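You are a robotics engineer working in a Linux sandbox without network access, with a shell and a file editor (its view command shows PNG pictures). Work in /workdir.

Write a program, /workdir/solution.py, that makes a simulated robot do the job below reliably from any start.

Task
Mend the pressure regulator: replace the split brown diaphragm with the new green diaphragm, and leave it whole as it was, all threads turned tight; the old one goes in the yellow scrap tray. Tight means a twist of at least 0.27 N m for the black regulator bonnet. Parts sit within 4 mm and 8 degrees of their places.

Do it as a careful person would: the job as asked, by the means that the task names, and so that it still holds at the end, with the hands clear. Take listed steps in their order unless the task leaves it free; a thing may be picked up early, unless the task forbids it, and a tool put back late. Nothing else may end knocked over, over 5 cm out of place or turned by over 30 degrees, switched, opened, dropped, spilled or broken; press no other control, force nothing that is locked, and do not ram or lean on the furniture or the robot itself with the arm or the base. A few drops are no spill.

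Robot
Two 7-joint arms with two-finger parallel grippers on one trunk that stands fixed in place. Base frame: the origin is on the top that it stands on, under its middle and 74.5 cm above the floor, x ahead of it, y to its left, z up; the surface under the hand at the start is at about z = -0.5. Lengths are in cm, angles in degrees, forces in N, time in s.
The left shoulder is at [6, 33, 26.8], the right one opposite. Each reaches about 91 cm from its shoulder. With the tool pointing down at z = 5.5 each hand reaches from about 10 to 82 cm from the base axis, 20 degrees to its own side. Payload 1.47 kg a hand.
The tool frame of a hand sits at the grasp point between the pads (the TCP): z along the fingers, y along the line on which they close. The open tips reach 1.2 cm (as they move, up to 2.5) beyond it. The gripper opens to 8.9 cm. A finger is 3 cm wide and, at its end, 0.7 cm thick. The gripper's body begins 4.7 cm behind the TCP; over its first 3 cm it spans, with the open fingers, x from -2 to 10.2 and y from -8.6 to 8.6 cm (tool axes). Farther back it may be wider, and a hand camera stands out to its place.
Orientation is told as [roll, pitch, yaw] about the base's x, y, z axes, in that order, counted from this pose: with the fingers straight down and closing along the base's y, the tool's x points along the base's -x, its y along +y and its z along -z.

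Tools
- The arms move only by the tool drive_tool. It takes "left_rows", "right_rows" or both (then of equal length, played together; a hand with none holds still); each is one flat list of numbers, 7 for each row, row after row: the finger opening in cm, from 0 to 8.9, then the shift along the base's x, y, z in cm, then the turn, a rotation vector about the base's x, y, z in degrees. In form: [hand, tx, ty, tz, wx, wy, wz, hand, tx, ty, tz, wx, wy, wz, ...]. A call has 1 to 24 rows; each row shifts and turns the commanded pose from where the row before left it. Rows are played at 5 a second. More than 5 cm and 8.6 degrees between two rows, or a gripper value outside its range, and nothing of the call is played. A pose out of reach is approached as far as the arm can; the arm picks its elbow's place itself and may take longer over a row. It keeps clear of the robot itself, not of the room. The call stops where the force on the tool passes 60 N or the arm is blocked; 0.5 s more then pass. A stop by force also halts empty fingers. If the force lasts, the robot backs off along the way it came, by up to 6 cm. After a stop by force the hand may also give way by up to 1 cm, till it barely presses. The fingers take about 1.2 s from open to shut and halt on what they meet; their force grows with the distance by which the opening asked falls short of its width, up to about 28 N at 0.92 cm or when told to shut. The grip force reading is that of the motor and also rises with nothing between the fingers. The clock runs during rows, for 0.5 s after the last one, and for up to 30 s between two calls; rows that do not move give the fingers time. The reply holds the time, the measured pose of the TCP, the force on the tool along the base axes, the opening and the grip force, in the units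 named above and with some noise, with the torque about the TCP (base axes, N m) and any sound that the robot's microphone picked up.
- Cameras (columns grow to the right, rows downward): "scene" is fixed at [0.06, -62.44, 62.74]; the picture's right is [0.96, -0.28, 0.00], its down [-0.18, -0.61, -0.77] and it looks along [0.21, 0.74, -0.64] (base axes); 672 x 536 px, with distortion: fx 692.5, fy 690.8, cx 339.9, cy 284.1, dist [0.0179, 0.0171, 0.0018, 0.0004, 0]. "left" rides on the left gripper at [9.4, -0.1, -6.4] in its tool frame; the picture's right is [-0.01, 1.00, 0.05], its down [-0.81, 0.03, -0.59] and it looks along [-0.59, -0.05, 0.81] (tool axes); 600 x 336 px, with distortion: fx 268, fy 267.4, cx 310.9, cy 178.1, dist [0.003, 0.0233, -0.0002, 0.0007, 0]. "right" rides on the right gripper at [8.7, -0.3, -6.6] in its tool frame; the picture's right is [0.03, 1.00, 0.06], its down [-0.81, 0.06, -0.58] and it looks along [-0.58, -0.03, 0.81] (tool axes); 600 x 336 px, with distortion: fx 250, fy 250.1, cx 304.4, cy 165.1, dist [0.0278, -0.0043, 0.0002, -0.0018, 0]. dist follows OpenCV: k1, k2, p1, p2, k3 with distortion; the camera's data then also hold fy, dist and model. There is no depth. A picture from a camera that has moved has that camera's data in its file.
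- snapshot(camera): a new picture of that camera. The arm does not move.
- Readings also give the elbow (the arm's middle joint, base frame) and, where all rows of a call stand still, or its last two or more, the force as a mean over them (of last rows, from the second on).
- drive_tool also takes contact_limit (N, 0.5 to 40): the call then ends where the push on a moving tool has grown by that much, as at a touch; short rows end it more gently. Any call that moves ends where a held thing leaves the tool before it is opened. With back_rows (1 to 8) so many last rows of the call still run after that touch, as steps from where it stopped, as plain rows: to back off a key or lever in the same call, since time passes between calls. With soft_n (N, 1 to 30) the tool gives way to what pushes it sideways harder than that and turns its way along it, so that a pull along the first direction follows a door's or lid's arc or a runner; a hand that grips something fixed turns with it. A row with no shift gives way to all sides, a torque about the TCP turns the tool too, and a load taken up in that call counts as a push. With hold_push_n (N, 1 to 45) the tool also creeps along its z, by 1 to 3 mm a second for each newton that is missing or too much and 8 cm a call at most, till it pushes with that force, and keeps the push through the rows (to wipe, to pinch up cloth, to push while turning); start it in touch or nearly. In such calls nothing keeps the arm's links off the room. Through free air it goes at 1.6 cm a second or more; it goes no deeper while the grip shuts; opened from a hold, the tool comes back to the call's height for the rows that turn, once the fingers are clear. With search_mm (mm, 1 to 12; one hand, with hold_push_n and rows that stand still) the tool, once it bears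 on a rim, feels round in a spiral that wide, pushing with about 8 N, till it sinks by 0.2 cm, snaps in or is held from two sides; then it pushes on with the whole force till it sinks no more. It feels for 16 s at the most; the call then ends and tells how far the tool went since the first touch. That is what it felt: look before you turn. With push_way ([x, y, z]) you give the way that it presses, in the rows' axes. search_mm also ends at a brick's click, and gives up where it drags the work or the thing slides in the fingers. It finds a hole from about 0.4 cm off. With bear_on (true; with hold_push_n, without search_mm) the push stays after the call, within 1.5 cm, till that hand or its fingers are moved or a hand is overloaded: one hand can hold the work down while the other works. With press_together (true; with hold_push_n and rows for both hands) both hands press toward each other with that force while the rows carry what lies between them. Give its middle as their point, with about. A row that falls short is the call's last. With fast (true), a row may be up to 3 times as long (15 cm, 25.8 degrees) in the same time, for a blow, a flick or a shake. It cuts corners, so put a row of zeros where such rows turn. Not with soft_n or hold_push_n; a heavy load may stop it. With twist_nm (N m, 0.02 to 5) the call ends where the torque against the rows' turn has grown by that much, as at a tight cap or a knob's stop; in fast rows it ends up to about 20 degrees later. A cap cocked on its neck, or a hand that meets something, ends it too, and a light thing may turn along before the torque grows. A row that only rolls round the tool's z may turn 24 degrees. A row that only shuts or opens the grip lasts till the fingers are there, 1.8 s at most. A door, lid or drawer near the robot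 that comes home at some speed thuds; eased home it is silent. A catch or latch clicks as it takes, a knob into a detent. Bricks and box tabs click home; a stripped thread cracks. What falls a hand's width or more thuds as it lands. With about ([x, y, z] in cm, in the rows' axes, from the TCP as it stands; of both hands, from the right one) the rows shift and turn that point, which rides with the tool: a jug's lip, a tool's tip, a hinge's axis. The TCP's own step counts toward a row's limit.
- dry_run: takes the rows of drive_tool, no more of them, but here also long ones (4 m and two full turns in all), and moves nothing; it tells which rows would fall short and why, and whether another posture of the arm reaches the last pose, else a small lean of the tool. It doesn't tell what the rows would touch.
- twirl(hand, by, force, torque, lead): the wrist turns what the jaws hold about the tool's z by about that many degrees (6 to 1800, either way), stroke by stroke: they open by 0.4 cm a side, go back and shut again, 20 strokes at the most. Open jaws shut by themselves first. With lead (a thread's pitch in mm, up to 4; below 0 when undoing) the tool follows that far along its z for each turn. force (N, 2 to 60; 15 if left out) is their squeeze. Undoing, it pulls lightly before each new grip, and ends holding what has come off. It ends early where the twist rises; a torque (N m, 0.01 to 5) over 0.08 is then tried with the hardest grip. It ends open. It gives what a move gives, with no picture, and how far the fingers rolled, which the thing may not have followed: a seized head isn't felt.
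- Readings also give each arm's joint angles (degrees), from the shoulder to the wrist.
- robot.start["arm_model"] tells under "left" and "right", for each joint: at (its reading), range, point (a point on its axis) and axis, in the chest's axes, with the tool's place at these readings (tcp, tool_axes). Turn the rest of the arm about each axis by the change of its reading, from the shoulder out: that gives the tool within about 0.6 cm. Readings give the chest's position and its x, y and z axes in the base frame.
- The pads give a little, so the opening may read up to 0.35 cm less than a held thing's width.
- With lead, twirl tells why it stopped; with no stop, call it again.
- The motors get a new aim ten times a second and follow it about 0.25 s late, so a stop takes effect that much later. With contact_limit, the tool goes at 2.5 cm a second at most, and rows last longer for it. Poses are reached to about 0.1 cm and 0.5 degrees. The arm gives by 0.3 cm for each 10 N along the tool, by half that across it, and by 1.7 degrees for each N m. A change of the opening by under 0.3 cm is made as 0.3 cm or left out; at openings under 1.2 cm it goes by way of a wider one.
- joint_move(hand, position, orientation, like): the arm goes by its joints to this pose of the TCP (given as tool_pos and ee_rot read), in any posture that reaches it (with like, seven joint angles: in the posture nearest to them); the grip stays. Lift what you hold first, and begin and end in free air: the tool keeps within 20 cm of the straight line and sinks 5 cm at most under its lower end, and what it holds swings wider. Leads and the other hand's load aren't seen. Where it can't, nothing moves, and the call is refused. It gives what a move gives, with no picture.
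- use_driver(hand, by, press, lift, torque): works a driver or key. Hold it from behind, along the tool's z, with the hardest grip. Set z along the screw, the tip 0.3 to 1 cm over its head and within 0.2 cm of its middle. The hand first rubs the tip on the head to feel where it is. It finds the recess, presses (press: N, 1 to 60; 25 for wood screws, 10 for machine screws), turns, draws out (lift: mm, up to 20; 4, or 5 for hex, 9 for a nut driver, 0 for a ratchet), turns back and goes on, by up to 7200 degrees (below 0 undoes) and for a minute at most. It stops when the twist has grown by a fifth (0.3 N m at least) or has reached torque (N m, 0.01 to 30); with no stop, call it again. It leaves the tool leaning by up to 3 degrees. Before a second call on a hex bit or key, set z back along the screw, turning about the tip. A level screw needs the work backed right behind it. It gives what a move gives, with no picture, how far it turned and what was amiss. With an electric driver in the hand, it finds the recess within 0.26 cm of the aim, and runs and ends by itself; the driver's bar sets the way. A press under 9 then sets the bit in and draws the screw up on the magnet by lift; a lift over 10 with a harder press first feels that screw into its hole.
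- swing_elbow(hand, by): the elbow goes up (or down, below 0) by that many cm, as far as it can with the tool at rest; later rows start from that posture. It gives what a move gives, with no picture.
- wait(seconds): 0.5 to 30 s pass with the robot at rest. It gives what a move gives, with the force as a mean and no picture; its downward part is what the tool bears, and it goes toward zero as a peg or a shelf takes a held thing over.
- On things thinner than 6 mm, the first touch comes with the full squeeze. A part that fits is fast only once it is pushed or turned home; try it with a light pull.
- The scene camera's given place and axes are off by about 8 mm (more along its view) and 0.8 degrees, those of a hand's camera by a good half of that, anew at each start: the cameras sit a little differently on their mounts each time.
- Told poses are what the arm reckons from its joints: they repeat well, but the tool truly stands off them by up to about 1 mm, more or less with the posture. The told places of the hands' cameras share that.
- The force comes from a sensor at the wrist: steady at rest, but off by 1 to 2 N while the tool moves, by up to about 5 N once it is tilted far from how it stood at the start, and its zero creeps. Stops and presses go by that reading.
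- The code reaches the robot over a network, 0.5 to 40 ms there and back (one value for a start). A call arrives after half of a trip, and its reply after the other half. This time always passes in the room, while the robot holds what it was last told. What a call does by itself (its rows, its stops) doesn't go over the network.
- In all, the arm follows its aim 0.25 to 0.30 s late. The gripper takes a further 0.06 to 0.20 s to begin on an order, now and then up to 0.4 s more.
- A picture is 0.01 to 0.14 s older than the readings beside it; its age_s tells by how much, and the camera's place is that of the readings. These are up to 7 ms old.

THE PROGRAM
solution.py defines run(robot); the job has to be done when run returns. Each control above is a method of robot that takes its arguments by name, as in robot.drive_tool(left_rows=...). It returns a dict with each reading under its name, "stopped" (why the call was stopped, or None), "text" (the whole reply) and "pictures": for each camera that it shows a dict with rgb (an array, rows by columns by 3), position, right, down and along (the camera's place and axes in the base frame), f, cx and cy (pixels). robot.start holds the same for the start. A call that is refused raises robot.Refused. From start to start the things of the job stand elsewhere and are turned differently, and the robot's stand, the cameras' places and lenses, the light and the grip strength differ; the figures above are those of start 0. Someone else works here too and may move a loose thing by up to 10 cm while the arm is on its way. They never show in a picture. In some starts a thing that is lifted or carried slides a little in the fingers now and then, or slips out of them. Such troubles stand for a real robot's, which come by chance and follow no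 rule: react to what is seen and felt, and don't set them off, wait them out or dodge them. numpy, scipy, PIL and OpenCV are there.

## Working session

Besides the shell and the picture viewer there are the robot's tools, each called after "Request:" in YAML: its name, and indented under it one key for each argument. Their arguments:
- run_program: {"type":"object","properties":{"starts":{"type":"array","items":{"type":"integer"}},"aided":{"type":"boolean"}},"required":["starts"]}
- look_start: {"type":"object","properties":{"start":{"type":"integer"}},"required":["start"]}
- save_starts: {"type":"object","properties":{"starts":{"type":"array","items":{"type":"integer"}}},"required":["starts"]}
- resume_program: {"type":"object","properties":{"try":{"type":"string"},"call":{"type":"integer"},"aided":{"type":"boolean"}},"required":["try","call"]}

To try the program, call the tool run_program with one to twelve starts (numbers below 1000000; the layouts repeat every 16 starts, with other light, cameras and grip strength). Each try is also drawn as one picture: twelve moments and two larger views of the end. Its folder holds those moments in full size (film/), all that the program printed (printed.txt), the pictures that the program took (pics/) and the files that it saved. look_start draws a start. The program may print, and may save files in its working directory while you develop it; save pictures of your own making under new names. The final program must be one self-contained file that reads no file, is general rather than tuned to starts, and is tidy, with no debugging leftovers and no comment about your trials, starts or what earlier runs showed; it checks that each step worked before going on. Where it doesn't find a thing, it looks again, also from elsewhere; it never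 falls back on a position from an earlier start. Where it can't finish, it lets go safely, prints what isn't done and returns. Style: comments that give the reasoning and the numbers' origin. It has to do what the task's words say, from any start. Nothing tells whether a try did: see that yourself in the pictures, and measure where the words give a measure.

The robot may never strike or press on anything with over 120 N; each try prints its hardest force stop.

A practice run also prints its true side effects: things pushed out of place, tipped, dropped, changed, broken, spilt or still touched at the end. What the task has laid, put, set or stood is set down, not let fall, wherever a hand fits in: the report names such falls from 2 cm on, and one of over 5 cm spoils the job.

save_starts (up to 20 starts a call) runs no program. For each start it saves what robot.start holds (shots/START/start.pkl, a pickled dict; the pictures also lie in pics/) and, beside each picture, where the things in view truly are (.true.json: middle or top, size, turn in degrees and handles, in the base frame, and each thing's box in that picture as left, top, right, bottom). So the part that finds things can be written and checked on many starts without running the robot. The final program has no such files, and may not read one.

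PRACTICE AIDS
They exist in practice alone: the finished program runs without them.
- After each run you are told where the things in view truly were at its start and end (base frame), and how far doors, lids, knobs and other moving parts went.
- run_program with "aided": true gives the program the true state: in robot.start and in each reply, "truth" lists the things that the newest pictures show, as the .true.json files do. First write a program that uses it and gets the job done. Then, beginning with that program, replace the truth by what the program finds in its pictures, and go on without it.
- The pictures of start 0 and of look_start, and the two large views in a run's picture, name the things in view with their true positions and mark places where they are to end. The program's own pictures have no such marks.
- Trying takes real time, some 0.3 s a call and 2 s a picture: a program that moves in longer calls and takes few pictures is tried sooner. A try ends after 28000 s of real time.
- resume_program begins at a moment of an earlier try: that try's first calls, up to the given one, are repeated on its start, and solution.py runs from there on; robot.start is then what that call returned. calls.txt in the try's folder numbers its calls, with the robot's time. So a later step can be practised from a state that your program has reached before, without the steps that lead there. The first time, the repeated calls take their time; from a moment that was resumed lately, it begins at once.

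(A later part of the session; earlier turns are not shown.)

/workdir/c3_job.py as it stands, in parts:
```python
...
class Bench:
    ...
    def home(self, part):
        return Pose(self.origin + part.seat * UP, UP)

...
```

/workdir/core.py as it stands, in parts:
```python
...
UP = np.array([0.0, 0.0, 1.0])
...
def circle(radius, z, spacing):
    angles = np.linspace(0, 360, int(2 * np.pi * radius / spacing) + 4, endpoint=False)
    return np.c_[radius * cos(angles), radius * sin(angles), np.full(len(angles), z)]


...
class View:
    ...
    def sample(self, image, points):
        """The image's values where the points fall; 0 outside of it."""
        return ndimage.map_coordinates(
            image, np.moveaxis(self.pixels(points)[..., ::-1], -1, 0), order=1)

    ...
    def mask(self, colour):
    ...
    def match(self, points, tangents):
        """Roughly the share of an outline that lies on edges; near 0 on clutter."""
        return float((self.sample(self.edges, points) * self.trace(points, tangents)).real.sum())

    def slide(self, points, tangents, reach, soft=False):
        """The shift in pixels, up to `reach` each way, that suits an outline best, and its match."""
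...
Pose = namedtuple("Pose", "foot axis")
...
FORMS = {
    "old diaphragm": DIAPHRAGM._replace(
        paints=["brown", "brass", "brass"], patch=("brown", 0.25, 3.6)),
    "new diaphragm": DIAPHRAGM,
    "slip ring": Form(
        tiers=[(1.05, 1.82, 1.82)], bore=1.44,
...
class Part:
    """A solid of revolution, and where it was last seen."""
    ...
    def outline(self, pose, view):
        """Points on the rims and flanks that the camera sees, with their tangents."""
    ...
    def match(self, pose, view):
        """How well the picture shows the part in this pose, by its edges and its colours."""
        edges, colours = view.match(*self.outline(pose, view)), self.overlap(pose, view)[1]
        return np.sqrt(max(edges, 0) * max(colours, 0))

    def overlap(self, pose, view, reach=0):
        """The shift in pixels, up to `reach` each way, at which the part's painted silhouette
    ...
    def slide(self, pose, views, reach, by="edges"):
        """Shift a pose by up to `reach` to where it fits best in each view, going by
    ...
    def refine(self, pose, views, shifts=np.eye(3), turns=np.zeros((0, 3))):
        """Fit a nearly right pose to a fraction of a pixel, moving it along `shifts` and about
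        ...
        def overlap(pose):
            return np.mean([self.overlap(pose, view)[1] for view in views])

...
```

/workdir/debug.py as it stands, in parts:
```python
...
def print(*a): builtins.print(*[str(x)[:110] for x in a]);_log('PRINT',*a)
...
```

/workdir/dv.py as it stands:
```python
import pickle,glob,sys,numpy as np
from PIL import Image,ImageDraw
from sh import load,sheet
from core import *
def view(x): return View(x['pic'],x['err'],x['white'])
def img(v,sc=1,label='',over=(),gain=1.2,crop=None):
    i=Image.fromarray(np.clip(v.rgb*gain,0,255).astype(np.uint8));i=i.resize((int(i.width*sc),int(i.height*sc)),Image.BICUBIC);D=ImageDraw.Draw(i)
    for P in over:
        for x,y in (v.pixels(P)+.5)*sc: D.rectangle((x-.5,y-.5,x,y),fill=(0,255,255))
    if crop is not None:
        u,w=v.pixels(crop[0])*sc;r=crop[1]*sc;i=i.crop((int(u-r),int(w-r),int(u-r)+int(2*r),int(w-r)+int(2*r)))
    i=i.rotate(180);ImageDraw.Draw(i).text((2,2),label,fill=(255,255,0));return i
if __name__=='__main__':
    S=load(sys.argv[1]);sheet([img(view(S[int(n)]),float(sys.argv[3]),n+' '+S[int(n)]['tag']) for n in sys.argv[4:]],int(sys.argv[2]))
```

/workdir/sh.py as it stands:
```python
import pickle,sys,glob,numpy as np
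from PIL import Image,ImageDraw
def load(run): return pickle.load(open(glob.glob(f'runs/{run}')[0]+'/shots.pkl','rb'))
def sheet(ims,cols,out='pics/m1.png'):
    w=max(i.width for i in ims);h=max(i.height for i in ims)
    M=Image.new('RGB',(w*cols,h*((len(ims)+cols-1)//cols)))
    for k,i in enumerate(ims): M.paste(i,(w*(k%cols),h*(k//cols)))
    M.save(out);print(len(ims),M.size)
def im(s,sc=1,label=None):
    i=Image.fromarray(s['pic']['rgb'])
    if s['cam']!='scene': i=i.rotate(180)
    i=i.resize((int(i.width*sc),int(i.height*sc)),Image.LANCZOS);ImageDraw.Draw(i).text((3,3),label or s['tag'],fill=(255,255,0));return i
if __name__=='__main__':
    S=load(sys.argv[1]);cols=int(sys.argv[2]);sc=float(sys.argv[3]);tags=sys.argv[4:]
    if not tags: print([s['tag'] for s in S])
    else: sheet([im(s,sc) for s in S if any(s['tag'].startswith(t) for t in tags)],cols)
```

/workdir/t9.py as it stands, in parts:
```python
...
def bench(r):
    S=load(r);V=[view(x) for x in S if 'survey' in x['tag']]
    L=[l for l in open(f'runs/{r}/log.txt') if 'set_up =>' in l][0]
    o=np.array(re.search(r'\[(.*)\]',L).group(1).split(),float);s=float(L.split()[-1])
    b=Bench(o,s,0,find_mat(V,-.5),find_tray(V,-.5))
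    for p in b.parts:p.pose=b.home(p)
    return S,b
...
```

```bash
cd /workdir && cat chk.py | head -40; for s in 105 106 107 108 109 110 111 112 113 115 116; do python chk.py "034_start$s"; done
```

```text
import sys,glob,re,pickle,numpy as np
np.set_printoptions(precision=2,suppress=True,linewidth=200)
for r in sorted(glob.glob('runs/'+sys.argv[1]),key=lambda r:int(r.split('start')[1])):
    L=open(r+'/log.txt').read().split('\n')
    tw=[float(l.split()[-1]) for l in L if 'nudge =>' in l][-4:]
    b=pickle.load(open(r+'/bench.pkl','rb'));o=b['origin'];s=b['scale']
    seats=[5.3,5.3,5.5,5.65,8.4,4.7]
    off=[np.linalg.norm(p[0]-o-[0,0,z*s]) for p,z in zip(b['poses'],seats)][1:]
    tr=[]
    for n in ('new diaphragm','slip ring','spring','spring seat','bonnet'):
        l=[l for l in L if 'locate => <%s>'%n in l][-1]
        m=re.search(r'true \[(.*)\] (\S+) (\S+)',l)
        tr.append('%.1f/%s'%(np.linalg.norm(np.array(m.group(1).split(),float)[:2]-o[:2]),m.group(3)) if m else '-')
    print(r[5:],'twist',tw,'seen off',np.array(off),'true',' '.join(tr),L[-2].split('END')[1])
034_start106 twist [0.26, 0.24, 0.46, 0.86] seen off [0.13 0.05 0.09 0.14 0.07] true 0.1/0 0.1/0 0.1/0 0.1/0 0.1/0  cpu 26.66 pics 91 dry 129
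034_start107 twist [0.44, 0.45, 0.54, 0.59] seen off [0.04 0.05 0.16 0.03 0.06] true 0.1/0 0.1/0 0.2/0 0.2/0 0.1/0  cpu 23.48 pics 83 dry 121
034_start108 twist [0.39, 0.46, 0.53, 0.64] seen off [0.05 0.09 0.1  0.09 0.03] true 0.1/0 0.1/0 0.1/0 0.1/0 0.0/0  cpu 28.40 pics 94 dry 143
034_start109 twist [0.36, 0.36, 0.43, 0.62] seen off [0.07 0.05 0.11 0.03 0.01] true 0.1/0 0.1/0 0.1/0 0.0/0 0.0/0  cpu 36.93 pics 96 dry 333
034_start110 twist [0.25, 0.24, 0.32, 0.55] seen off [0.1  0.09 0.13 0.05 0.03] true 0.0/0 0.1/0 0.1/0 0.0/0 0.0/0  cpu 25.92 pics 96 dry 137
034_start111 twist [0.22, 0.36, 0.5, 0.82] seen off [0.05 0.07 0.07 0.07 0.02] true 0.0/0 0.0/0 0.0/0 0.1/0 0.0/0  cpu 24.66 pics 91 dry 129
034_start112 twist [0.28, 0.27, 0.24, 0.58] seen off [0.08 0.1  0.04 0.08 0.03] true 0.1/0 0.1/0 0.1/0 0.0/0 0.0/0  cpu 25.38 pics 91 dry 129
034_start113 twist [0.32, 0.32, 0.52, 0.74] seen off [0.11 0.02 0.12 0.11 0.03] true 0.1/0 0.1/0 0.1/0 0.1/0 0.1/0  cpu 24.57 pics 91 dry 129
034_start115 twist [0.22, 0.2, 0.48, 0.78] seen off [0.11 0.09 0.12 0.17 0.07] true 0.1/0 0.1/0 0.1/0 0.2/0 0.1/0  cpu 24.53 pics 91 dry 129
034_start116 twist [0.49, 0.46, 0.45, 0.6] seen off [0.05 0.06 0.07 0.07 0.05] true 0.1/0 0.2/0 0.1/0 0.1/0 0.1/0  cpu 32.61 pics 88 dry 360
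```

Request:
run_program:
  starts: [114,117,118,119,120,121,122,123,124,125,126,127]
  aided: true

```text
start 114: the program ran to its end; ended at 953 s after 849 calls; force stops 0; side effects: none; picture: runs/035_start114/film.png
truly, at the start (base frame, cm): new green diaphragm middle [49.8, -16.7, 0.4], turned 175.0 degrees; black regulator bonnet middle [26.3, 11.0, 8.8], turned -83.0 degrees; red adjusting cap middle [26.3, 11.0, 12.8], turned -83.0 degrees; yellow scrap tray top [12.3, 2.9, 0.0], turned 82.0 degrees; regulator leaflet middle [50.9, 9.4, 13.0], turned -83.0 degrees; red hose plug middle [25.7, 49.8, 0.3], turned -82.0 degrees
truly, at the end (base frame, cm): black regulator bonnet middle [26.3, 11.0, 8.8], turned 85.0 degrees; red adjusting cap middle [26.3, 11.0, 12.8], turned 85.0 degrees; split brown diaphragm middle [14.1, 4.6, 0.8], turned 79.0 degrees; yellow scrap tray top [12.3, 3.0, 0.0], turned 82.0 degrees
The regulator is mended and the old diaphragm is in the tray.

start 117: the program ran to its end; ended at 815 s after 707 calls; force stops 0; side effects: none; picture: runs/035_start117/film.png
truly, at the start (base frame, cm): black regulator bonnet middle [26.0, 17.9, 8.9], turned -86.0 degrees; red adjusting cap middle [26.0, 17.9, 12.7], turned -86.0 degrees; yellow scrap tray top [23.8, -3.7, 0.4], turned -68.0 degrees; regulator leaflet middle [49.6, 23.9, 12.9], turned -88.0 degrees; yellow scrap tray middle [23.8, -3.7, 1.0], turned -68.0 degrees; red hose plug middle [24.5, 60.1, 0.7], turned -100.0 degrees
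truly, at the end (base frame, cm): new green diaphragm middle [26.0, 17.9, 6.4], turned -113.0 degrees; black regulator bonnet middle [26.0, 17.9, 8.9], turned 75.0 degrees; red adjusting cap middle [26.0, 17.9, 12.7], turned 75.0 degrees; split brown diaphragm middle [23.9, -3.8, 1.2], turned -97.0 degrees; yellow scrap tray top [23.8, -3.6, 0.4], turned -68.0 degrees
The regulator is mended and the old diaphragm is in the tray.

start 118: the program ran to its end; ended at 928 s after 867 calls; force stops 0; side effects: none; picture: runs/035_start118/film.png
truly, at the start (base frame, cm): new green diaphragm middle [52.7, -46.4, 0.0], turned -131.0 degrees; black regulator bonnet middle [37.0, -14.5, 7.7], turned -92.0 degrees; red adjusting cap middle [37.0, -14.5, 11.4], turned -92.0 degrees; yellow scrap tray top [37.0, -33.1, -0.4], turned -5.0 degrees; regulator leaflet middle [61.5, -9.5, 13.3], turned -92.0 degrees; yellow scrap tray middle [37.0, -33.1, 0.4], turned -5.0 degrees; red hose plug middle [41.9, 22.6, -0.1], turned -115.0 degrees
truly, at the end (base frame, cm): black regulator bonnet middle [37.0, -14.5, 7.7], turned 98.0 degrees; red adjusting cap middle [37.0, -14.5, 11.4], turned 98.0 degrees; split brown diaphragm middle [37.3, -33.1, 0.4], turned -123.0 degrees; yellow scrap tray top [37.0, -33.1, -0.4], turned -5.0 degrees; yellow scrap tray middle [37.0, -33.1, 0.4], turned -5.0 degrees
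Trying again: the slip ring does not go in
The regulator is mended and the old diaphragm is in the tray.

start 119: the program ran to its end; ended at 962 s after 869 calls; force stops 0; side effects: none; picture: runs/035_start119/film.png
truly, at the start (base frame, cm): new green diaphragm middle [9.0, -5.5, 0.7], turned -33.0 degrees; black regulator bonnet middle [27.8, 15.9, 8.6], turned -89.0 degrees; red adjusting cap middle [27.8, 15.9, 12.3], turned -89.0 degrees; yellow scrap tray top [30.0, -1.0, 0.3], turned 94.0 degrees; regulator leaflet middle [51.5, 14.1, 13.8], turned -90.0 degrees; red hose plug middle [27.5, 57.9, 0.6], turned -89.0 degrees; red hose plug middle [27.4, 63.9, 0.6], turned -89.0 degrees; yellow scrap tray middle [30.0, -1.0, 1.0], turned 94.0 degrees; yellow hose plug middle [27.3, 70.4, 0.6], turned -89.0 degrees; red air hose middle [17.8, 60.7, 0.3]; yellow hose plug middle [27.2, 76.4, 0.6], turned -89.0 degrees
truly, at the end (base frame, cm): black regulator bonnet middle [27.8, 15.9, 8.6], turned -72.0 degrees; red adjusting cap middle [27.8, 15.9, 12.3], turned -72.0 degrees; split brown diaphragm middle [30.1, -0.8, 1.1], turned -71.0 degrees; yellow scrap tray top [30.0, -0.9, 0.3], turned 94.0 degrees
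Trying again: stopped in row 7 (right hand): the held thing left the tool; the commanded pose is now the measu
The regulator is mended and the old diaphragm is in the tray.

start 120: the program ran to its end; ended at 788 s after 670 calls; force stops 0; side effects: none; picture: runs/035_start120/film.png
truly, at the start (base frame, cm): new green diaphragm middle [1.0, 14.0, 0.7], turned 177.0 degrees; black regulator bonnet middle [26.5, 6.5, 9.0], turned -95.0 degrees; red adjusting cap middle [26.5, 6.5, 12.9], turned -95.0 degrees; yellow scrap tray top [26.3, -10.6, 0.3], turned 24.0 degrees; regulator leaflet middle [51.1, 2.4, 13.0], turned -97.0 degrees; yellow scrap tray middle [26.3, -10.6, 0.9], turned 24.0 degrees; red hose plug middle [32.7, 49.7, 0.6], turned -72.0 degrees; red air hose middle [22.7, 46.3, 0.3]; red hose plug middle [28.1, 54.1, 0.6], turned -53.0 degrees
truly, at the end (base frame, cm): black regulator bonnet middle [26.5, 6.5, 9.0], turned 117.0 degrees; red adjusting cap middle [26.5, 6.5, 12.9], turned 117.0 degrees; split brown diaphragm middle [26.5, -10.6, 1.1], turned -137.0 degrees; yellow scrap tray top [26.3, -10.6, 0.3], turned 24.0 degrees; red hose plug middle [32.7, 49.7, 0.6], turned -72.0 degrees; red air hose middle [22.7, 46.3, 0.3]
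The regulator is mended and the old diaphragm is in the tray.

start 121: the program ran to its end; ended at 827 s after 711 calls; force stops 0; side effects: none; picture: runs/035_start121/film.png
truly, at the start (base frame, cm): new green diaphragm middle [19.0, -10.1, 0.3], turned -16.0 degrees; black regulator bonnet middle [26.6, 15.5, 8.0], turned -88.0 degrees; red adjusting cap middle [26.6, 15.5, 11.6], turned -88.0 degrees; yellow scrap tray top [27.6, -4.8, 0.0], turned -78.0 degrees; regulator leaflet middle [49.7, 18.8, 13.8], turned -86.0 degrees; yellow scrap tray middle [27.6, -4.8, 0.7], turned -78.0 degrees; red hose plug middle [25.6, 57.5, 0.3], turned -88.0 degrees; red hose plug middle [25.4, 63.5, 0.3], turned -88.0 degrees
truly, at the end (base frame, cm): new green diaphragm middle [26.6, 15.5, 5.7], turned -9.0 degrees; black regulator bonnet middle [26.6, 15.5, 8.0], turned -28.0 degrees; red adjusting cap middle [26.6, 15.5, 11.6], turned -28.0 degrees; split brown diaphragm middle [27.7, -4.8, 0.7], turned -102.0 degrees; yellow scrap tray top [27.6, -4.8, 0.0], turned -78.0 degrees
The regulator is mended and the old diaphragm is in the tray.

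start 122: the program ran to its end; ended at 1190 s after 1038 calls; force stops 0; side effects: none; picture: runs/035_start122/film.png
truly, at the start (base frame, cm): new green diaphragm middle [22.0, -10.4, 0.7], turned -105.0 degrees; black regulator bonnet middle [30.7, 14.1, 8.3], turned -97.0 degrees; red adjusting cap middle [30.7, 14.1, 11.9], turned -97.0 degrees; yellow scrap tray top [34.2, -7.4, 0.4], turned -84.0 degrees; yellow scrap tray middle [34.2, -7.4, 1.0], turned -84.0 degrees; regulator leaflet middle [53.7, 11.0, 13.2], turned -99.0 degrees; red hose plug middle [35.6, 49.6, 0.7], turned -97.0 degrees; red air hose middle [25.5, 54.9, 0.4]
truly, at the end (base frame, cm): new green diaphragm middle [30.7, 14.1, 6.0], turned -102.0 degrees; black regulator bonnet middle [30.7, 14.1, 8.3], turned -148.0 degrees; red adjusting cap middle [30.7, 14.1, 11.9], turned -148.0 degrees; split brown diaphragm middle [34.4, -7.4, 1.1], turned -118.0 degrees; yellow scrap tray top [34.2, -7.3, 0.4], turned -84.0 degrees
Trying again: stopped in row 3 (right hand): the held thing left the tool; the commanded pose is now the measu
Trying again: the slip ring has moved
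Trying again: stopped in row 8 (right hand): the held thing left the tool; the commanded pose is now the measu
The regulator is mended and the old diaphragm is in the tray.

start 123: the program ran to its end; ended at 603 s after 551 calls; force stops 0; side effects: none; picture: runs/035_start123/film.png
truly, at the start (base frame, cm): new green diaphragm middle [39.1, -25.8, 0.4], turned 118.0 degrees; black regulator bonnet middle [29.6, -29.7, 8.3], turned -94.0 degrees; red adjusting cap middle [29.6, -29.7, 12.1], turned -94.0 degrees; yellow scrap tray top [26.4, -47.8, -0.1], turned -172.0 degrees; regulator leaflet middle [53.7, -25.4, 12.9], turned -92.0 degrees; yellow scrap tray middle [26.4, -47.8, 0.6], turned -172.0 degrees; red hose plug middle [28.6, 8.4, 0.3], turned -97.0 degrees
truly, at the end (base frame, cm): new green diaphragm middle [39.1, -25.8, 0.4], turned 118.0 degrees; white slip ring middle [38.1, -39.0, 0.1], turned -113.0 degrees; yellow range spring middle [34.0, -19.0, 1.3], turned -76.0 degrees; black regulator bonnet middle [30.3, -11.4, 1.9], turned 38.0 degrees; red adjusting cap middle [29.7, -7.8, 1.2], turned 38.0 degrees; split brown diaphragm middle [29.6, -29.7, 5.9], turned -94.0 degrees; yellow scrap tray top [26.4, -47.8, -0.1], turned -172.0 degrees; regulator leaflet middle [53.7, -25.4, 12.9], turned -92.0 degrees; yellow scrap tray middle [26.4, -47.8, 0.6], turned -172.0 degrees
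Trying again: stopped in row 8 (right hand): the held thing left the tool; the commanded pose is now the measu
Trying again: the bonnet slipped
Trying again: the fingers missed the old diaphragm
Trying again: the fingers missed the old diaphragm
Trying again: the fingers missed the old diaphragm
Trying again: the fingers missed the old diaphragm
Trying again: the fingers missed the old diaphragm
Trying again: the fingers missed the old diaphragm
Stopped: the fingers missed the old diaphragm. Not in place or not tight: old diaphragm, new diaphragm, slip r

start 124: the program ran to its end; ended at 884 s after 810 calls; force stops 0; side effects: none; picture: runs/035_start124/film.png
truly, at the start (base frame, cm): new green diaphragm middle [43.8, -24.9, 0.2], turned 60.0 degrees; black regulator bonnet middle [35.8, -23.6, 8.2], turned -89.0 degrees; red adjusting cap middle [35.8, -23.6, 12.0], turned -89.0 degrees; yellow scrap tray top [37.8, -42.5, -0.3], turned -76.0 degrees; yellow scrap tray middle [37.8, -42.5, 0.4], turned -76.0 degrees; regulator leaflet middle [59.7, -25.4, 12.7], turned -88.0 degrees
truly, at the end (base frame, cm): black regulator bonnet middle [35.8, -23.6, 8.2], turned 82.0 degrees; red adjusting cap middle [35.8, -23.6, 12.0], turned 82.0 degrees; split brown diaphragm middle [37.8, -42.5, 0.6], turned -123.0 degrees; yellow scrap tray top [37.8, -42.5, -0.3], turned -76.0 degrees; yellow scrap tray middle [37.8, -42.5, 0.4], turned -76.0 degrees; regulator leaflet middle [59.7, -25.4, 12.7], turned -88.0 degrees
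Trying again: stopped in row 6 (right hand): the held thing left the tool; the commanded pose is now the measu
The regulator is mended and the old diaphragm is in the tray.

start 125: the program ran to its end; ended at 1002 s after 1058 calls; force stops 0; side effects: none; picture: runs/035_start125/film.png
truly, at the start (base frame, cm): new green diaphragm middle [5.9, -16.7, 0.7], turned -144.0 degrees; black regulator bonnet middle [22.2, 15.5, 9.1], turned -85.0 degrees; red adjusting cap middle [22.2, 15.5, 13.1], turned -85.0 degrees; yellow scrap tray top [28.2, 3.1, 0.2], turned 179.0 degrees; regulator leaflet middle [39.3, 30.0, 12.7], turned -88.0 degrees; yellow scrap tray middle [28.2, 3.1, 0.8], turned 179.0 degrees
truly, at the end (base frame, cm): new green diaphragm middle [22.2, 15.4, 6.5], turned -103.0 degrees; black regulator bonnet middle [22.2, 15.5, 9.1], turned 12.0 degrees; red adjusting cap middle [22.2, 15.5, 13.1], turned 12.0 degrees; split brown diaphragm middle [28.2, 3.3, 1.0], turned -158.0 degrees; yellow scrap tray top [28.3, 3.1, 0.2], turned 179.0 degrees
Trying again: the spring has moved
The regulator is mended and the old diaphragm is in the tray.

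start 126: the program ran to its end; ended at 775 s after 700 calls; force stops 0; side effects: none; picture: runs/035_start126/film.png
truly, at the start (base frame, cm): new green diaphragm middle [43.2, -12.3, 0.6], turned 53.0 degrees; black regulator bonnet middle [22.2, 9.9, 8.5], turned -93.0 degrees; red adjusting cap middle [22.2, 9.9, 12.2], turned -93.0 degrees; yellow scrap tray top [21.9, -7.6, 0.2], turned 78.0 degrees; regulator leaflet middle [48.0, 15.3, 13.9], turned -92.0 degrees; yellow scrap tray middle [21.9, -7.6, 0.9], turned 78.0 degrees
truly, at the end (base frame, cm): black regulator bonnet middle [22.2, 9.9, 8.5], turned -8.0 degrees; red adjusting cap middle [22.2, 9.9, 12.2], turned -8.0 degrees; split brown diaphragm middle [22.1, -7.6, 1.0], turned -105.0 degrees; yellow scrap tray top [21.9, -7.6, 0.2], turned 78.0 degrees
Trying again: stopped in row 5 (right hand): the held thing left the tool; the commanded pose is now the measu
The regulator is mended and the old diaphragm is in the tray.

start 127: the program ran to its end; ended at 817 s after 724 calls; force stops 0; side effects: none; picture: runs/035_start127/film.png
truly, at the start (base frame, cm): new green diaphragm middle [30.1, 20.5, 0.0], turned -178.0 degrees; black regulator bonnet middle [31.3, 0.2, 8.2], turned -89.0 degrees; red adjusting cap middle [31.3, 0.2, 12.1], turned -89.0 degrees; yellow scrap tray top [30.8, -23.4, -0.4], turned -47.0 degrees; regulator leaflet middle [55.3, -0.6, 12.5], turned -88.0 degrees; yellow scrap tray middle [30.8, -23.4, 0.3], turned -47.0 degrees; red hose plug middle [33.2, 38.4, 0.0], turned -93.0 degrees; red air hose middle [22.9, 42.5, -0.4]
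truly, at the end (base frame, cm): new green diaphragm middle [31.3, 0.1, 5.7], turned 168.0 degrees; black regulator bonnet middle [31.3, 0.2, 8.2], turned 31.0 degrees; red adjusting cap middle [31.3, 0.2, 12.1], turned 31.0 degrees; split brown diaphragm middle [31.0, -23.3, 0.4], turned -120.0 degrees; yellow scrap tray top [30.8, -23.4, -0.4], turned -47.0 degrees; yellow scrap tray middle [30.8, -23.4, 0.3], turned -47.0 degrees
The regulator is mended and the old diaphragm is in the tray.
```

```bash
cd /workdir && grep -n "scrap\|PRINT" runs/035_start123/log.txt | cut -c1-150; n=$(grep -n " scrap" runs/035_start123/log.txt | head -1 | cut -d: -f1); sed -n "$((n-4)),$((n+24))p" runs/035_start123/log.txt | cut -c1-230; grep -h "take => <old\|take => <new" runs/035_*/log.txt | cut -c1-110; grep "take =>\|set_up =>" runs/035_start123/log.txt | cut -c1-130
```

```text
63: 190.9 #153 PRINT Trying again: stopped in row 8 (right hand): the held thing left the tool; the commanded pose is now the measured one
65: 194.4 #157 PRINT Trying again: the bonnet slipped
100: 369.7 #316 scrap <old diaphragm>
120: 396.3 #347 PRINT Trying again: the fingers missed the old diaphragm
124: 420.6 #369 scrap <old diaphragm>
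129: 432.9 #381 PRINT Trying again: the fingers missed the old diaphragm
133: 450.7 #399 scrap <old diaphragm>
139: 472.6 #416 PRINT Trying again: the fingers missed the old diaphragm
143: 490.5 #435 scrap <old diaphragm>
149: 508.7 #451 PRINT Trying again: the fingers missed the old diaphragm
153: 527.4 #470 scrap <old diaphragm>
158: 544.0 #483 PRINT Trying again: the fingers missed the old diaphragm
162: 558.6 #500 scrap <old diaphragm>
174: 574.2 #519 PRINT Trying again: the fingers missed the old diaphragm
178: 586.2 #534 scrap <old diaphragm>
183: 598.4 #546 PRINT Stopped: the fingers missed the old diaphragm. Not in place or not tight: old diaphragm, new diaphragm, slip ring, spring, sprin
 349.3 #297   touch => True St([ 38.12 -38.99   2.42] y-71 p-0) goal [ 38.  -39.   -0.4] F [-0.3  0.3  0.4] gap 3.76 J [   9.    0.  -19.  158.   -0.   22. -119.]
 360.9 #308   locate => <old diaphragm> (0.58 Pose([ 29.64 -29.73   5.66] t180 h-132)) (V43 V44) true [ 29.6 -29.7   5.9] 5.10 0
 368.8 #315  find_tray => [ 26.41 -47.9    0.  ] 8.13 [6.08 4.21]
 368.8 #315 find => <old diaphragm> NOT HOME [0.   0.01 0.5 ]
 369.7 #316 scrap <old diaphragm>
 369.7 #317    dry l short: row 9, 10, 11 (row 9: joint 2, 4 at its end (1 is at the shoulder); short by 0.1 cm and 32.0 degrees; another posture of the arm reaches the last pose)
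 369.7 #318    dry l short: row 9, 10, 11 (row 9: joint 2, 4 at its end (1 is at the shoulder); short by 0.2 cm and 16.0 degrees; another posture of the arm reaches the last pose)
 369.7 #319    dry l short: row 10, 11 (row 10: joint 2, 4 at its end (1 is at the shoulder); short by 11.3 cm and 0.0 degrees; another posture of the arm reaches the last pose)
 369.7 #320    dry l short: row 10, 11 (row 10: joint 2, 4 at its end (1 is at the shoulder); short by 10.9 cm and 0.0 degrees; another posture of the arm reaches the last pose)
 369.7 #321    dry l short: row 8, 9, 10, 11 (row 8: joint 2, 4 at its end (1 is at the shoulder); short by 9.7 cm and 21.0 degrees; another posture of the arm reaches the last po
 369.7 #322    dry l short: row 10, 11 (row 10: joint 2, 4 at its end (1 is at the shoulder); short by 11.3 cm and 0.0 degrees; another posture of the arm reaches the last pose)
 369.7 #323    dry l short: row 10, 11 (row 10: joint 2, 4 at its end (1 is at the shoulder); short by 10.9 cm and 0.0 degrees; another posture of the arm reaches the last pose)
 369.7 #324    dry l short: row 11, 13 (row 11: joint 2, 4 at its end (1 is at the shoulder); short by 0.2 cm and 4.0 degrees; another posture of the arm reaches the last pose)
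 369.7 #325    dry l short: row 12, 13 (row 12: joint 2, 4 at its end (1 is at the shoulder); short by 1.9 cm and 0.0 degrees; another posture of the arm reaches the last pose)
 369.7 #326    dry l short: row 12, 13 (row 12: the arm would meet the robot's body; short by 4.4 cm and 0.0 degrees; another posture of the arm reaches the last pose)
 369.7 #327    dry l short: row 12, 13 (row 12: the arm would meet the robot's body; short by 4.2 cm and 0.0 degrees; another posture of the arm reaches the last pose)
 369.7 #328    dry l short: row 12, 13 (row 12: joint 2, 4 at its end (1 is at the shoulder); short by 1.9 cm and 0.0 degrees; another posture of the arm reaches the last pose)
 369.7 #329    dry l short: row 12, 13 (row 12: the arm would meet the robot's body; short by 4.4 cm and 0.0 degrees; another posture of the arm reaches the last pose)
 369.7 #330    dry l short: row 12, 13 (row 12: the arm would meet the robot's body; short by 4.2 cm and 0.0 degrees; another posture of the arm reaches the last pose)
 369.7 #331   best_grasp => (St([ 30.76 -28.47   6.66] y48 p63) 3.86 5.46 (3.30) Pose([ 0.13  0.   -1.96] t117 h0) -35.00 False)
 390.0 #341   refine => <old diaphragm> (0.65 Pose([ 29.71 -29.64   5.66] t180 h-132)) (V46) true [ 29.6 -29.7   5.9] 5.10 0
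 391.4 #343   refine => <old diaphragm> (0.71 Pose([ 29.7  -29.64   5.66] t180 h-132)) (V47) true [ 29.6 -29.7   5.9] 5.10 0
 392.9 #344   touch => True St([ 30.8  -28.46   6.78] y49 p63) goal [ 30.76 -28.47   6.66] F [ 4.1 -1.6 -1.3] gap 5.48 J [ 12.  27.  16. 124. -23.  93. 176.]
 394.1 #345   nudge => St([ 30.8  -28.45   6.98] y49 p63) [ 4.  -1.8 -1.9] -0.53
 396.3 #347 PRINT Trying again: the fingers missed the old diaphragm
 412.1 #361   locate => <old diaphragm> (0.60 Pose([ 29.64 -29.73   5.64] t180 h-145)) (V48 V49) true [ 29.6 -29.7   5.9] 5.10 0
 419.8 #368  find_tray => [ 26.45 -47.93   0.  ] 8.13 [6.12 4.24]
 419.8 #368 find => <old diaphragm> NOT HOME [0.   0.02 0.48]
 420.6 #369 scrap <old diaphragm>
 463.1 #431  take => <old diaphragm> gap 1.24 N 22.60 w 1.21 F [0.2 0.1 0. ] [  54.   15.   11.  124.   -5.   
 534.1 #484  take => <new diaphragm> gap 1.24 N 23.40 w 1.21 F [ 0.7  0.4 -0.2] [  24.   23.  -10.  123.   27.
 579.0 #522  take => <new diaphragm> gap 1.2 N 23.20 w 1.21 F [0.6 0.3 0.3] [ 29.   4.   9. 152.  -2.  23. -73
 381.8 #324  take => <old diaphragm> gap 1.22 N 26.20 w 1.17 F [-0.1  1.1  0.8] [  50.   26.   20.  108.  -12.
 439.5 #379  take => <new diaphragm> gap 1.15 N 26.10 w 1.17 F [-0.4  0.8  0.4] [ 60. -15. -14. 172.  -8.  23.
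 348.0 #309  take => <old diaphragm> gap 1.08 N 21.90 w 1.13 F [-0.8 -0.8  0.2] [  25.   -5.    6.  151.    0.
 396.1 #358  take => <new diaphragm> gap 1.11 N 24.70 w 1.13 F [-0.8 -0.9  0.2] [ -28.   23.   12.  125.   -9.
 388.3 #353  take => <old diaphragm> gap 1.16 N 20.60 w 1.14 F [-0.3 -0.2  0.2] [  37.   26.   32.  112.  -18.
 461.2 #412  take => <new diaphragm> gap 1.16 N 25.00 w 1.14 F [-0.6 -0.6  0.6] [  70.   -6.    6.  162.   27.
 503.6 #450  take => <new diaphragm> gap 1.12 N 20.10 w 1.14 F [-0.2 -0.3  0.4] [ 34.  -4.  12. 161.   1.  22.
 373.9 #317  take => <old diaphragm> gap 1.19 N 25.90 w 1.19 F [0.  0.  0.1] [  60.  -12.   -8.  155.   -2.   
 430.4 #369  take => <new diaphragm> gap 1.19 N 25.50 w 1.19 F [-0.1  0.   0.1] [131. -36. -44. 181. -45.  35.
 418.5 #356  take => <old diaphragm> gap 1.11 N 20.60 w 1.11 F [-0.3 -0.4  0. ] [  48.   23.   20.  115.  -12.
 467.7 #403  take => <new diaphragm> gap 1.08 N 19.90 w 1.11 F [-0.2  0.1  0.2] [  53.  -11.    9.  170.    5.
 416.3 #367  take => <old diaphragm> gap 1.09 N 22.80 w 1.09 F [-0.5 -0.4  0.5] [  43.   24.   21.  113.  -12.
 465.2 #415  take => <new diaphragm> gap 1.09 N 23.50 w 1.09 F [-0.5 -0.2  0.6] [  51.  -10.    4.  168.    2.
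 318.1 #272  take => <old diaphragm> gap 1.15 N 22.00 w 1.16 F [ 0.5  0.3 -0.1] [  -1.  -15.   20.  159.    8.
 371.8 #325  take => <new diaphragm> gap 1.15 N 25.50 w 1.16 F [0.3 0.1 0.1] [ -12.    9.   23.  146.   -9.   
 437.5 #373  take => <old diaphragm> gap 1.25 N 22.90 w 1.22 F [0.  0.9 0.8] [  51.   20.   21.  118.  -10.   
 499.1 #619  take => <new diaphragm> gap 1.25 N 26.70 w 1.22 F [0.1 0.6 0.8] [  98.  -33.  -32.  181.  -10.   
 544.0 #657  take => <new diaphragm> gap 1.19 N 23.50 w 1.22 F [0.1 0.8 0.2] [ 69.   7.   3. 148.  -1.  26. -2
 380.2 #344  take => <old diaphragm> gap 1.12 N 21.50 w 1.15 F [-0.3  0.1  0.3] [  28.   14.   42.  130.  -15.
 436.9 #401  take => <new diaphragm> gap 1.12 N 24.60 w 1.15 F [-0.3  0.2  0.2] [ 45.  14. -15. 138.   8.  28.
 402.6 #351  take => <old diaphragm> gap 1.22 N 25.00 w 1.18 F [0.2 0.5 1.1] [  38.    5.   15.  139.   -2.   
 456.6 #400  take => <new diaphragm> gap 1.22 N 25.40 w 1.18 F [0.3 0.4 0.8] [  47.   40.   22.   99.  -20.   
  81.2 #68 set_up => None [ 29.64 -29.74  -0.4 ] scale 1.048
 108.6 #92  take => <bonnet> gap 3.59 N 22.40 w 3.67 F [ 0.2  0.2 -0.2] [ 36. -44. -32. 169. -28.  53. -99.]
 272.1 #225  take => <spring seat> gap 2.31 N 17.90 w 2.35 F [ 0.1  0.1 -0.1] [  25.  -42.  -20.  170.  -17.   51. -107.]
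 305.1 #255  take => <spring> gap 1.95 N 24.10 w 2.01 F [ 0.  -0.2 -0.2] [  26.  -39.  -23.  172.  -20.   46. -106.]
 337.2 #287  take => <slip ring> gap 3.76 N 27.30 w 3.86 F [-0.1  0.1  0. ] [  33.  -37.  -32.  172.  -28.   44. -101.]
```

```bash
cd /workdir && cat > t38.py <<'E'
from dv import *
np.set_printoptions(precision=2,suppress=True,linewidth=200)
S=load('035_start123');b=pickle.load(open('runs/035_start123/bench.pkl','rb'))
p=Part('old diaphragm',FORMS['old diaphragm'],b['scale']);home=Pose(b['origin']+p.seat*UP,UP)
V=[view(S[i]) for i in (43,44)];ims=[]
up=p.refine(p.slide(home,V,.3),V);dn=p.refine(Pose(np.array([29.64,-29.73,5.66]),-UP),V)
for m,pose in (up,dn):
    print(m,pose,[(v.match(*p.outline(pose,v)),p.overlap(pose,v)[1]) for v in V])
for i,v in zip((43,44),V):
    T=home.foot;print(S[i]['white'])
    P=T+circle(1.45,.25,.1);Q=T+circle(.8,.35,.1);R=T+circle(.3,1.5,.1)
    print([[np.median(v.sample(h,X)) for h in v.hues] for X in (P,Q,R)])
    ims.append(img(v,3,str(i),crop=(T,60),gain=1));ims.append(img(v,3,str(i),crop=(T,60),gain=1,over=[p.outline(up[1],v)[0]]))
    w=view(S[i]);w.rgb=np.dstack([v.mask('brown')*200.,v.mask('brass')*200.,v.mask('yellow')*200.]);ims.append(img(w,3,str(i),crop=(T,60)))
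sheet(ims,3)
E
python t38.py
```

```text
0.5357821624807366 Pose(foot=array([ 29.61, -29.74,   5.15]), axis=array([0., 0., 1.])) [(0.40290572461120533, 0.8431304586319137), (0.36096191363545344, 0.7952709546039467)]
0.5809377611254529 Pose(foot=array([ 29.64, -29.74,   5.66]), axis=array([ 0.,  0., -1.])) [(0.4538267066637226, 0.7716184258460999), (0.4405466490633462, 0.7660679817199707)]
[1.07 0.99 0.94]
[[np.float32(0.29193038), np.float32(0.28586787)], [np.float32(0.13646413), np.float32(0.49445546)], [np.float32(0.1038079), np.float32(0.4364674)]]
[1.07 0.99 0.94]
[[np.float32(0.32683745), np.float32(0.332992)], [np.float32(0.13282713), np.float32(0.4729699)], [np.float32(0.11555806), np.float32(0.45178849)]]
6 (1080, 720)
```

View /workdir/pics/m1.png

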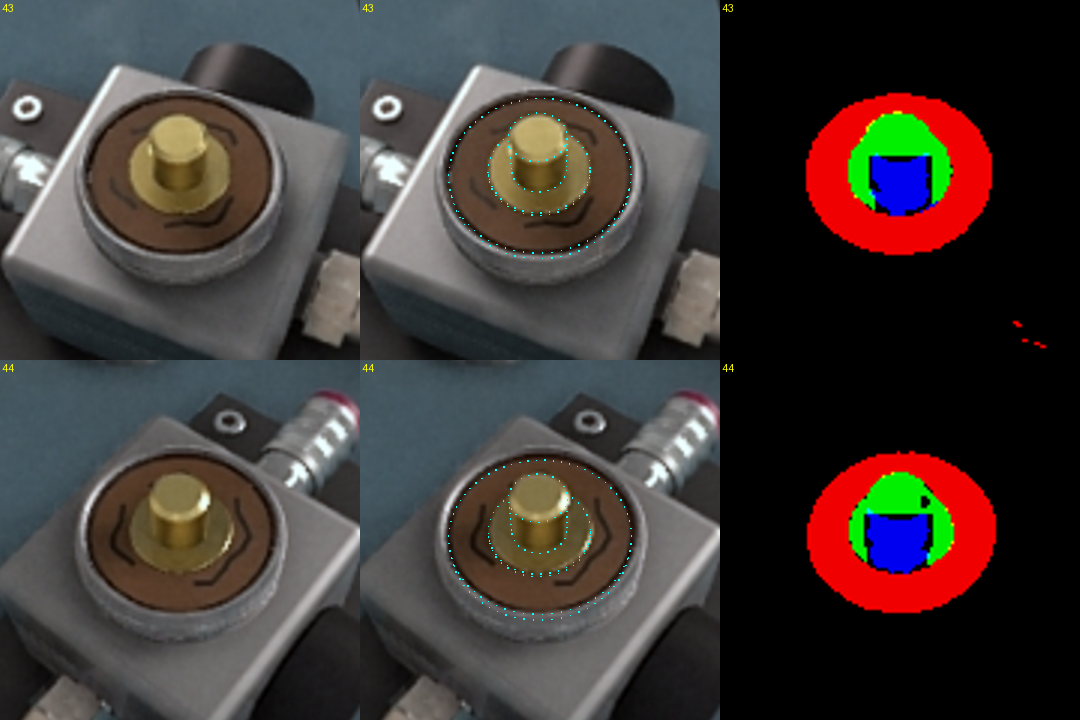

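```bash
cd /workdir && cat tp.py; cat tp.out | tail -30 | cut -c1-200; for p in "old diaphragm" "new diaphragm" "slip ring" "spring" "spring seat" "bonnet"; do echo $p $(grep -h "locate => <$p>" runs/03[0345]_*/log.txt | sed 's/.*> (\([0-9.]*\) .*/\1/' | sort -n | awk '{a[NR]=$1} END{print NR, a[1],a[2],a[3],a[int(NR*.02)],a[int(NR*.05)],a[int(NR*.1)],a[int(NR*.5)]}'); done
```

```text
from dv import *
import time,collections,multiprocessing as mp
cv2.setNumThreads(1)
D=pickle.load(open('pairs.pkl','rb'));F=pickle.load(open('fallen.pkl','rb'))
def err(p,pose,t):
    su=p.surface(pose);tt=t['tilt'];tt=min(tt,180-tt) if p.bore else tt
    if tt<3: return np.linalg.norm(pose.foot-at_height(t['centre'],t['foot_top_z'][0])),abs(tilt(pose.axis)-tt)
    return np.linalg.norm((su.max(0)+su.min(0))/2-t['centre']),abs(tilt(pose.axis)-tt)
def job(a):
    kind,i=a;x=(F if kind=='fallen' else D)[i];rng=np.random.default_rng(i);V=[view(s) for s in x['shots']];k=x['k']
    if kind=='fallen':
        p=Part(k,FORMS[k],x['s']);m,pose=p.locate(p.around(x['t']['centre']+rng.normal(0,.3,3),UP),V,lambda q:True) if k!='bonnet' else (1,None)
        return (k,kind,i,m,*err(p,pose,x['t'])) if pose else None
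    t=x['T'].get(k)
    if not t or 3<t['tilt']<177 or apart(t['centre'],x['shots'][0]['stance'][0])>1.5: return None
    foot=at_height(t['centre'],t['foot_top_z'][0]);home=apart(foot,x['o'])<1
    if kind=='neg':
        names=list(FORMS);c=names[names.index(k)+1:] if home else [n for n in names if n!=k]
        if home and k=='new diaphragm':c=c+['old diaphragm']
        if not c: return None
        k2=c[rng.integers(len(c))] if i%2 else c[0];p=Part(k2,FORMS[k2],x['s']);m,pose=p.locate(Pose(x['o']+p.seat*UP if home else foot,UP),V,lambda q:True)
        return k2,kind,i,m,k,home
    p=Part(k,FORMS[k],x['s']);m,pose=p.locate(Pose(foot+rng.normal(0,.1 if home else .4,3),UP),V,lambda q:True)
    return (k,'home' if home else 'off',i,m,*err(p,pose,t))
if __name__=='__main__':
    J=[(kind,i) for kind in sys.argv[1:] for i in range(len(F if kind=='fallen' else D))];t0=time.time()
    R=collections.defaultdict(list)
    for r in mp.Pool(2).map(job,J,4):
        if r:R[r[:2]].append(r[2:])
    for k in sorted(R):
        a=R[k]
        if k[1]=='neg': print(k,len(a),['%d:%.2f %s%s'%(i,m,o,'@' if h else '') for i,m,o,h in sorted(a,key=lambda r:-r[1])[:6]]);continue
        lim=(.5,10) if k[1]=='fallen' else (.3,3);ok=[r for r in a if r[2]<lim[0] and r[3]<lim[1]]
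        print(k,len(a),np.percentile([r[1] for r in ok],[0,10,50]).round(2),'bad',['%d:%.2f e%.1f t%.0f'%r for r in a if r not in ok])
    print(time.time()-t0)
('bonnet', 'home') 18 [0.57 0.59 0.64] bad []
('bonnet', 'neg') 56 ['160:0.19 spring seat@', '99:0.19 spring', '62:0.19 spring seat@', '279:0.19 spring seat@', '293:0.18 spring seat@', '243:0.18 slip ring']
('bonnet', 'off') 25 [0.55 0.62 0.67] bad []
('new diaphragm', 'home') 23 [0.58 0.6  0.63] bad []
('new diaphragm', 'neg') 42 ['148:0.18 old diaphragm', '94:0.17 old diaphragm', '42:0.17 old diaphragm', '297:0.17 old diaphragm', '298:0.17 old diaphragm', '240:0.17 old diaphragm']
('new diaphragm', 'off') 25 [0.67 0.72 0.76] bad []
('old diaphragm', 'fallen') 27 [0.42 0.48 0.69] bad []
('old diaphragm', 'home') 23 [0.56 0.58 0.61] bad []
('old diaphragm', 'neg') 73 ['207:0.18 new diaphragm', '206:0.18 new diaphragm', '150:0.17 new diaphragm', '268:0.17 new diaphragm', '222:0.17 new diaphragm', '314:0.17 new diaphragm']
('old diaphragm', 'off') 28 [0.64 0.69 0.72] bad ['239:0.74 e0.3 t0']
('slip ring', 'fallen') 8 [0.47 0.48 0.53] bad ['9:0.65 e0.2 t10', '11:0.65 e0.1 t10', '41:0.35 e0.3 t37', '44:0.40 e2.2 t37']
('slip ring', 'home') 26 [0.55 0.57 0.63] bad []
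('slip ring', 'neg') 27 ['84:0.30 new diaphragm@', '242:0.29 new diaphragm@', '194:0.27 new diaphragm@', '124:0.27 new diaphragm@', '96:0.25 new diaphragm@', '56:0.25 new diaphragm@']
('slip ring', 'off') 25 [0.66 0.67 0.71] bad []
('spring', 'fallen') 26 [0.46 0.63 0.67] bad ['12:0.05 e3.8 t50', '45:0.20 e1.5 t59', '49:0.04 e1.6 t59', '53:0.06 e1.2 t44', '55:0.26 e1.5 t21']
('spring', 'home') 24 [0.56 0.59 0.65] bad []
('spring', 'neg') 34 ['205:0.37 old diaphragm', '129:0.32 old diaphragm', '135:0.32 old diaphragm', '223:0.28 new diaphragm@', '52:0.27 slip ring@', '80:0.27 slip ring@']
('spring', 'off') 25 [0.72 0.74 0.76] bad []
('spring seat', 'fallen') 8 [0.44 0.44 0.47] bad ['26:0.41 e0.6 t102']
('spring seat', 'home') 24 [0.5  0.51 0.55] bad []
('spring seat', 'neg') 39 ['285:0.48 new diaphragm', '17:0.45 old diaphragm', '83:0.43 new diaphragm', '177:0.43 old diaphragm', '193:0.43 new diaphragm', '5:0.38 old diaphragm']
('spring seat', 'off') 23 [0.47 0.51 0.54] bad []
401.6511962413788
old diaphragm 146 0.55 0.55 0.55 0.55 0.57 0.58 0.68
new diaphragm 108 0.50 0.56 0.58 0.56 0.58 0.59 0.68
slip ring 153 0.00 0.01 0.02 0.02 0.56 0.57 0.66
spring 154 0.00 0.01 0.02 0.02 0.59 0.61 0.67
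spring seat 151 0.26 0.34 0.46 0.46 0.48 0.51 0.54
bonnet 152 0.05 0.22 0.22 0.22 0.60 0.61 0.66
```

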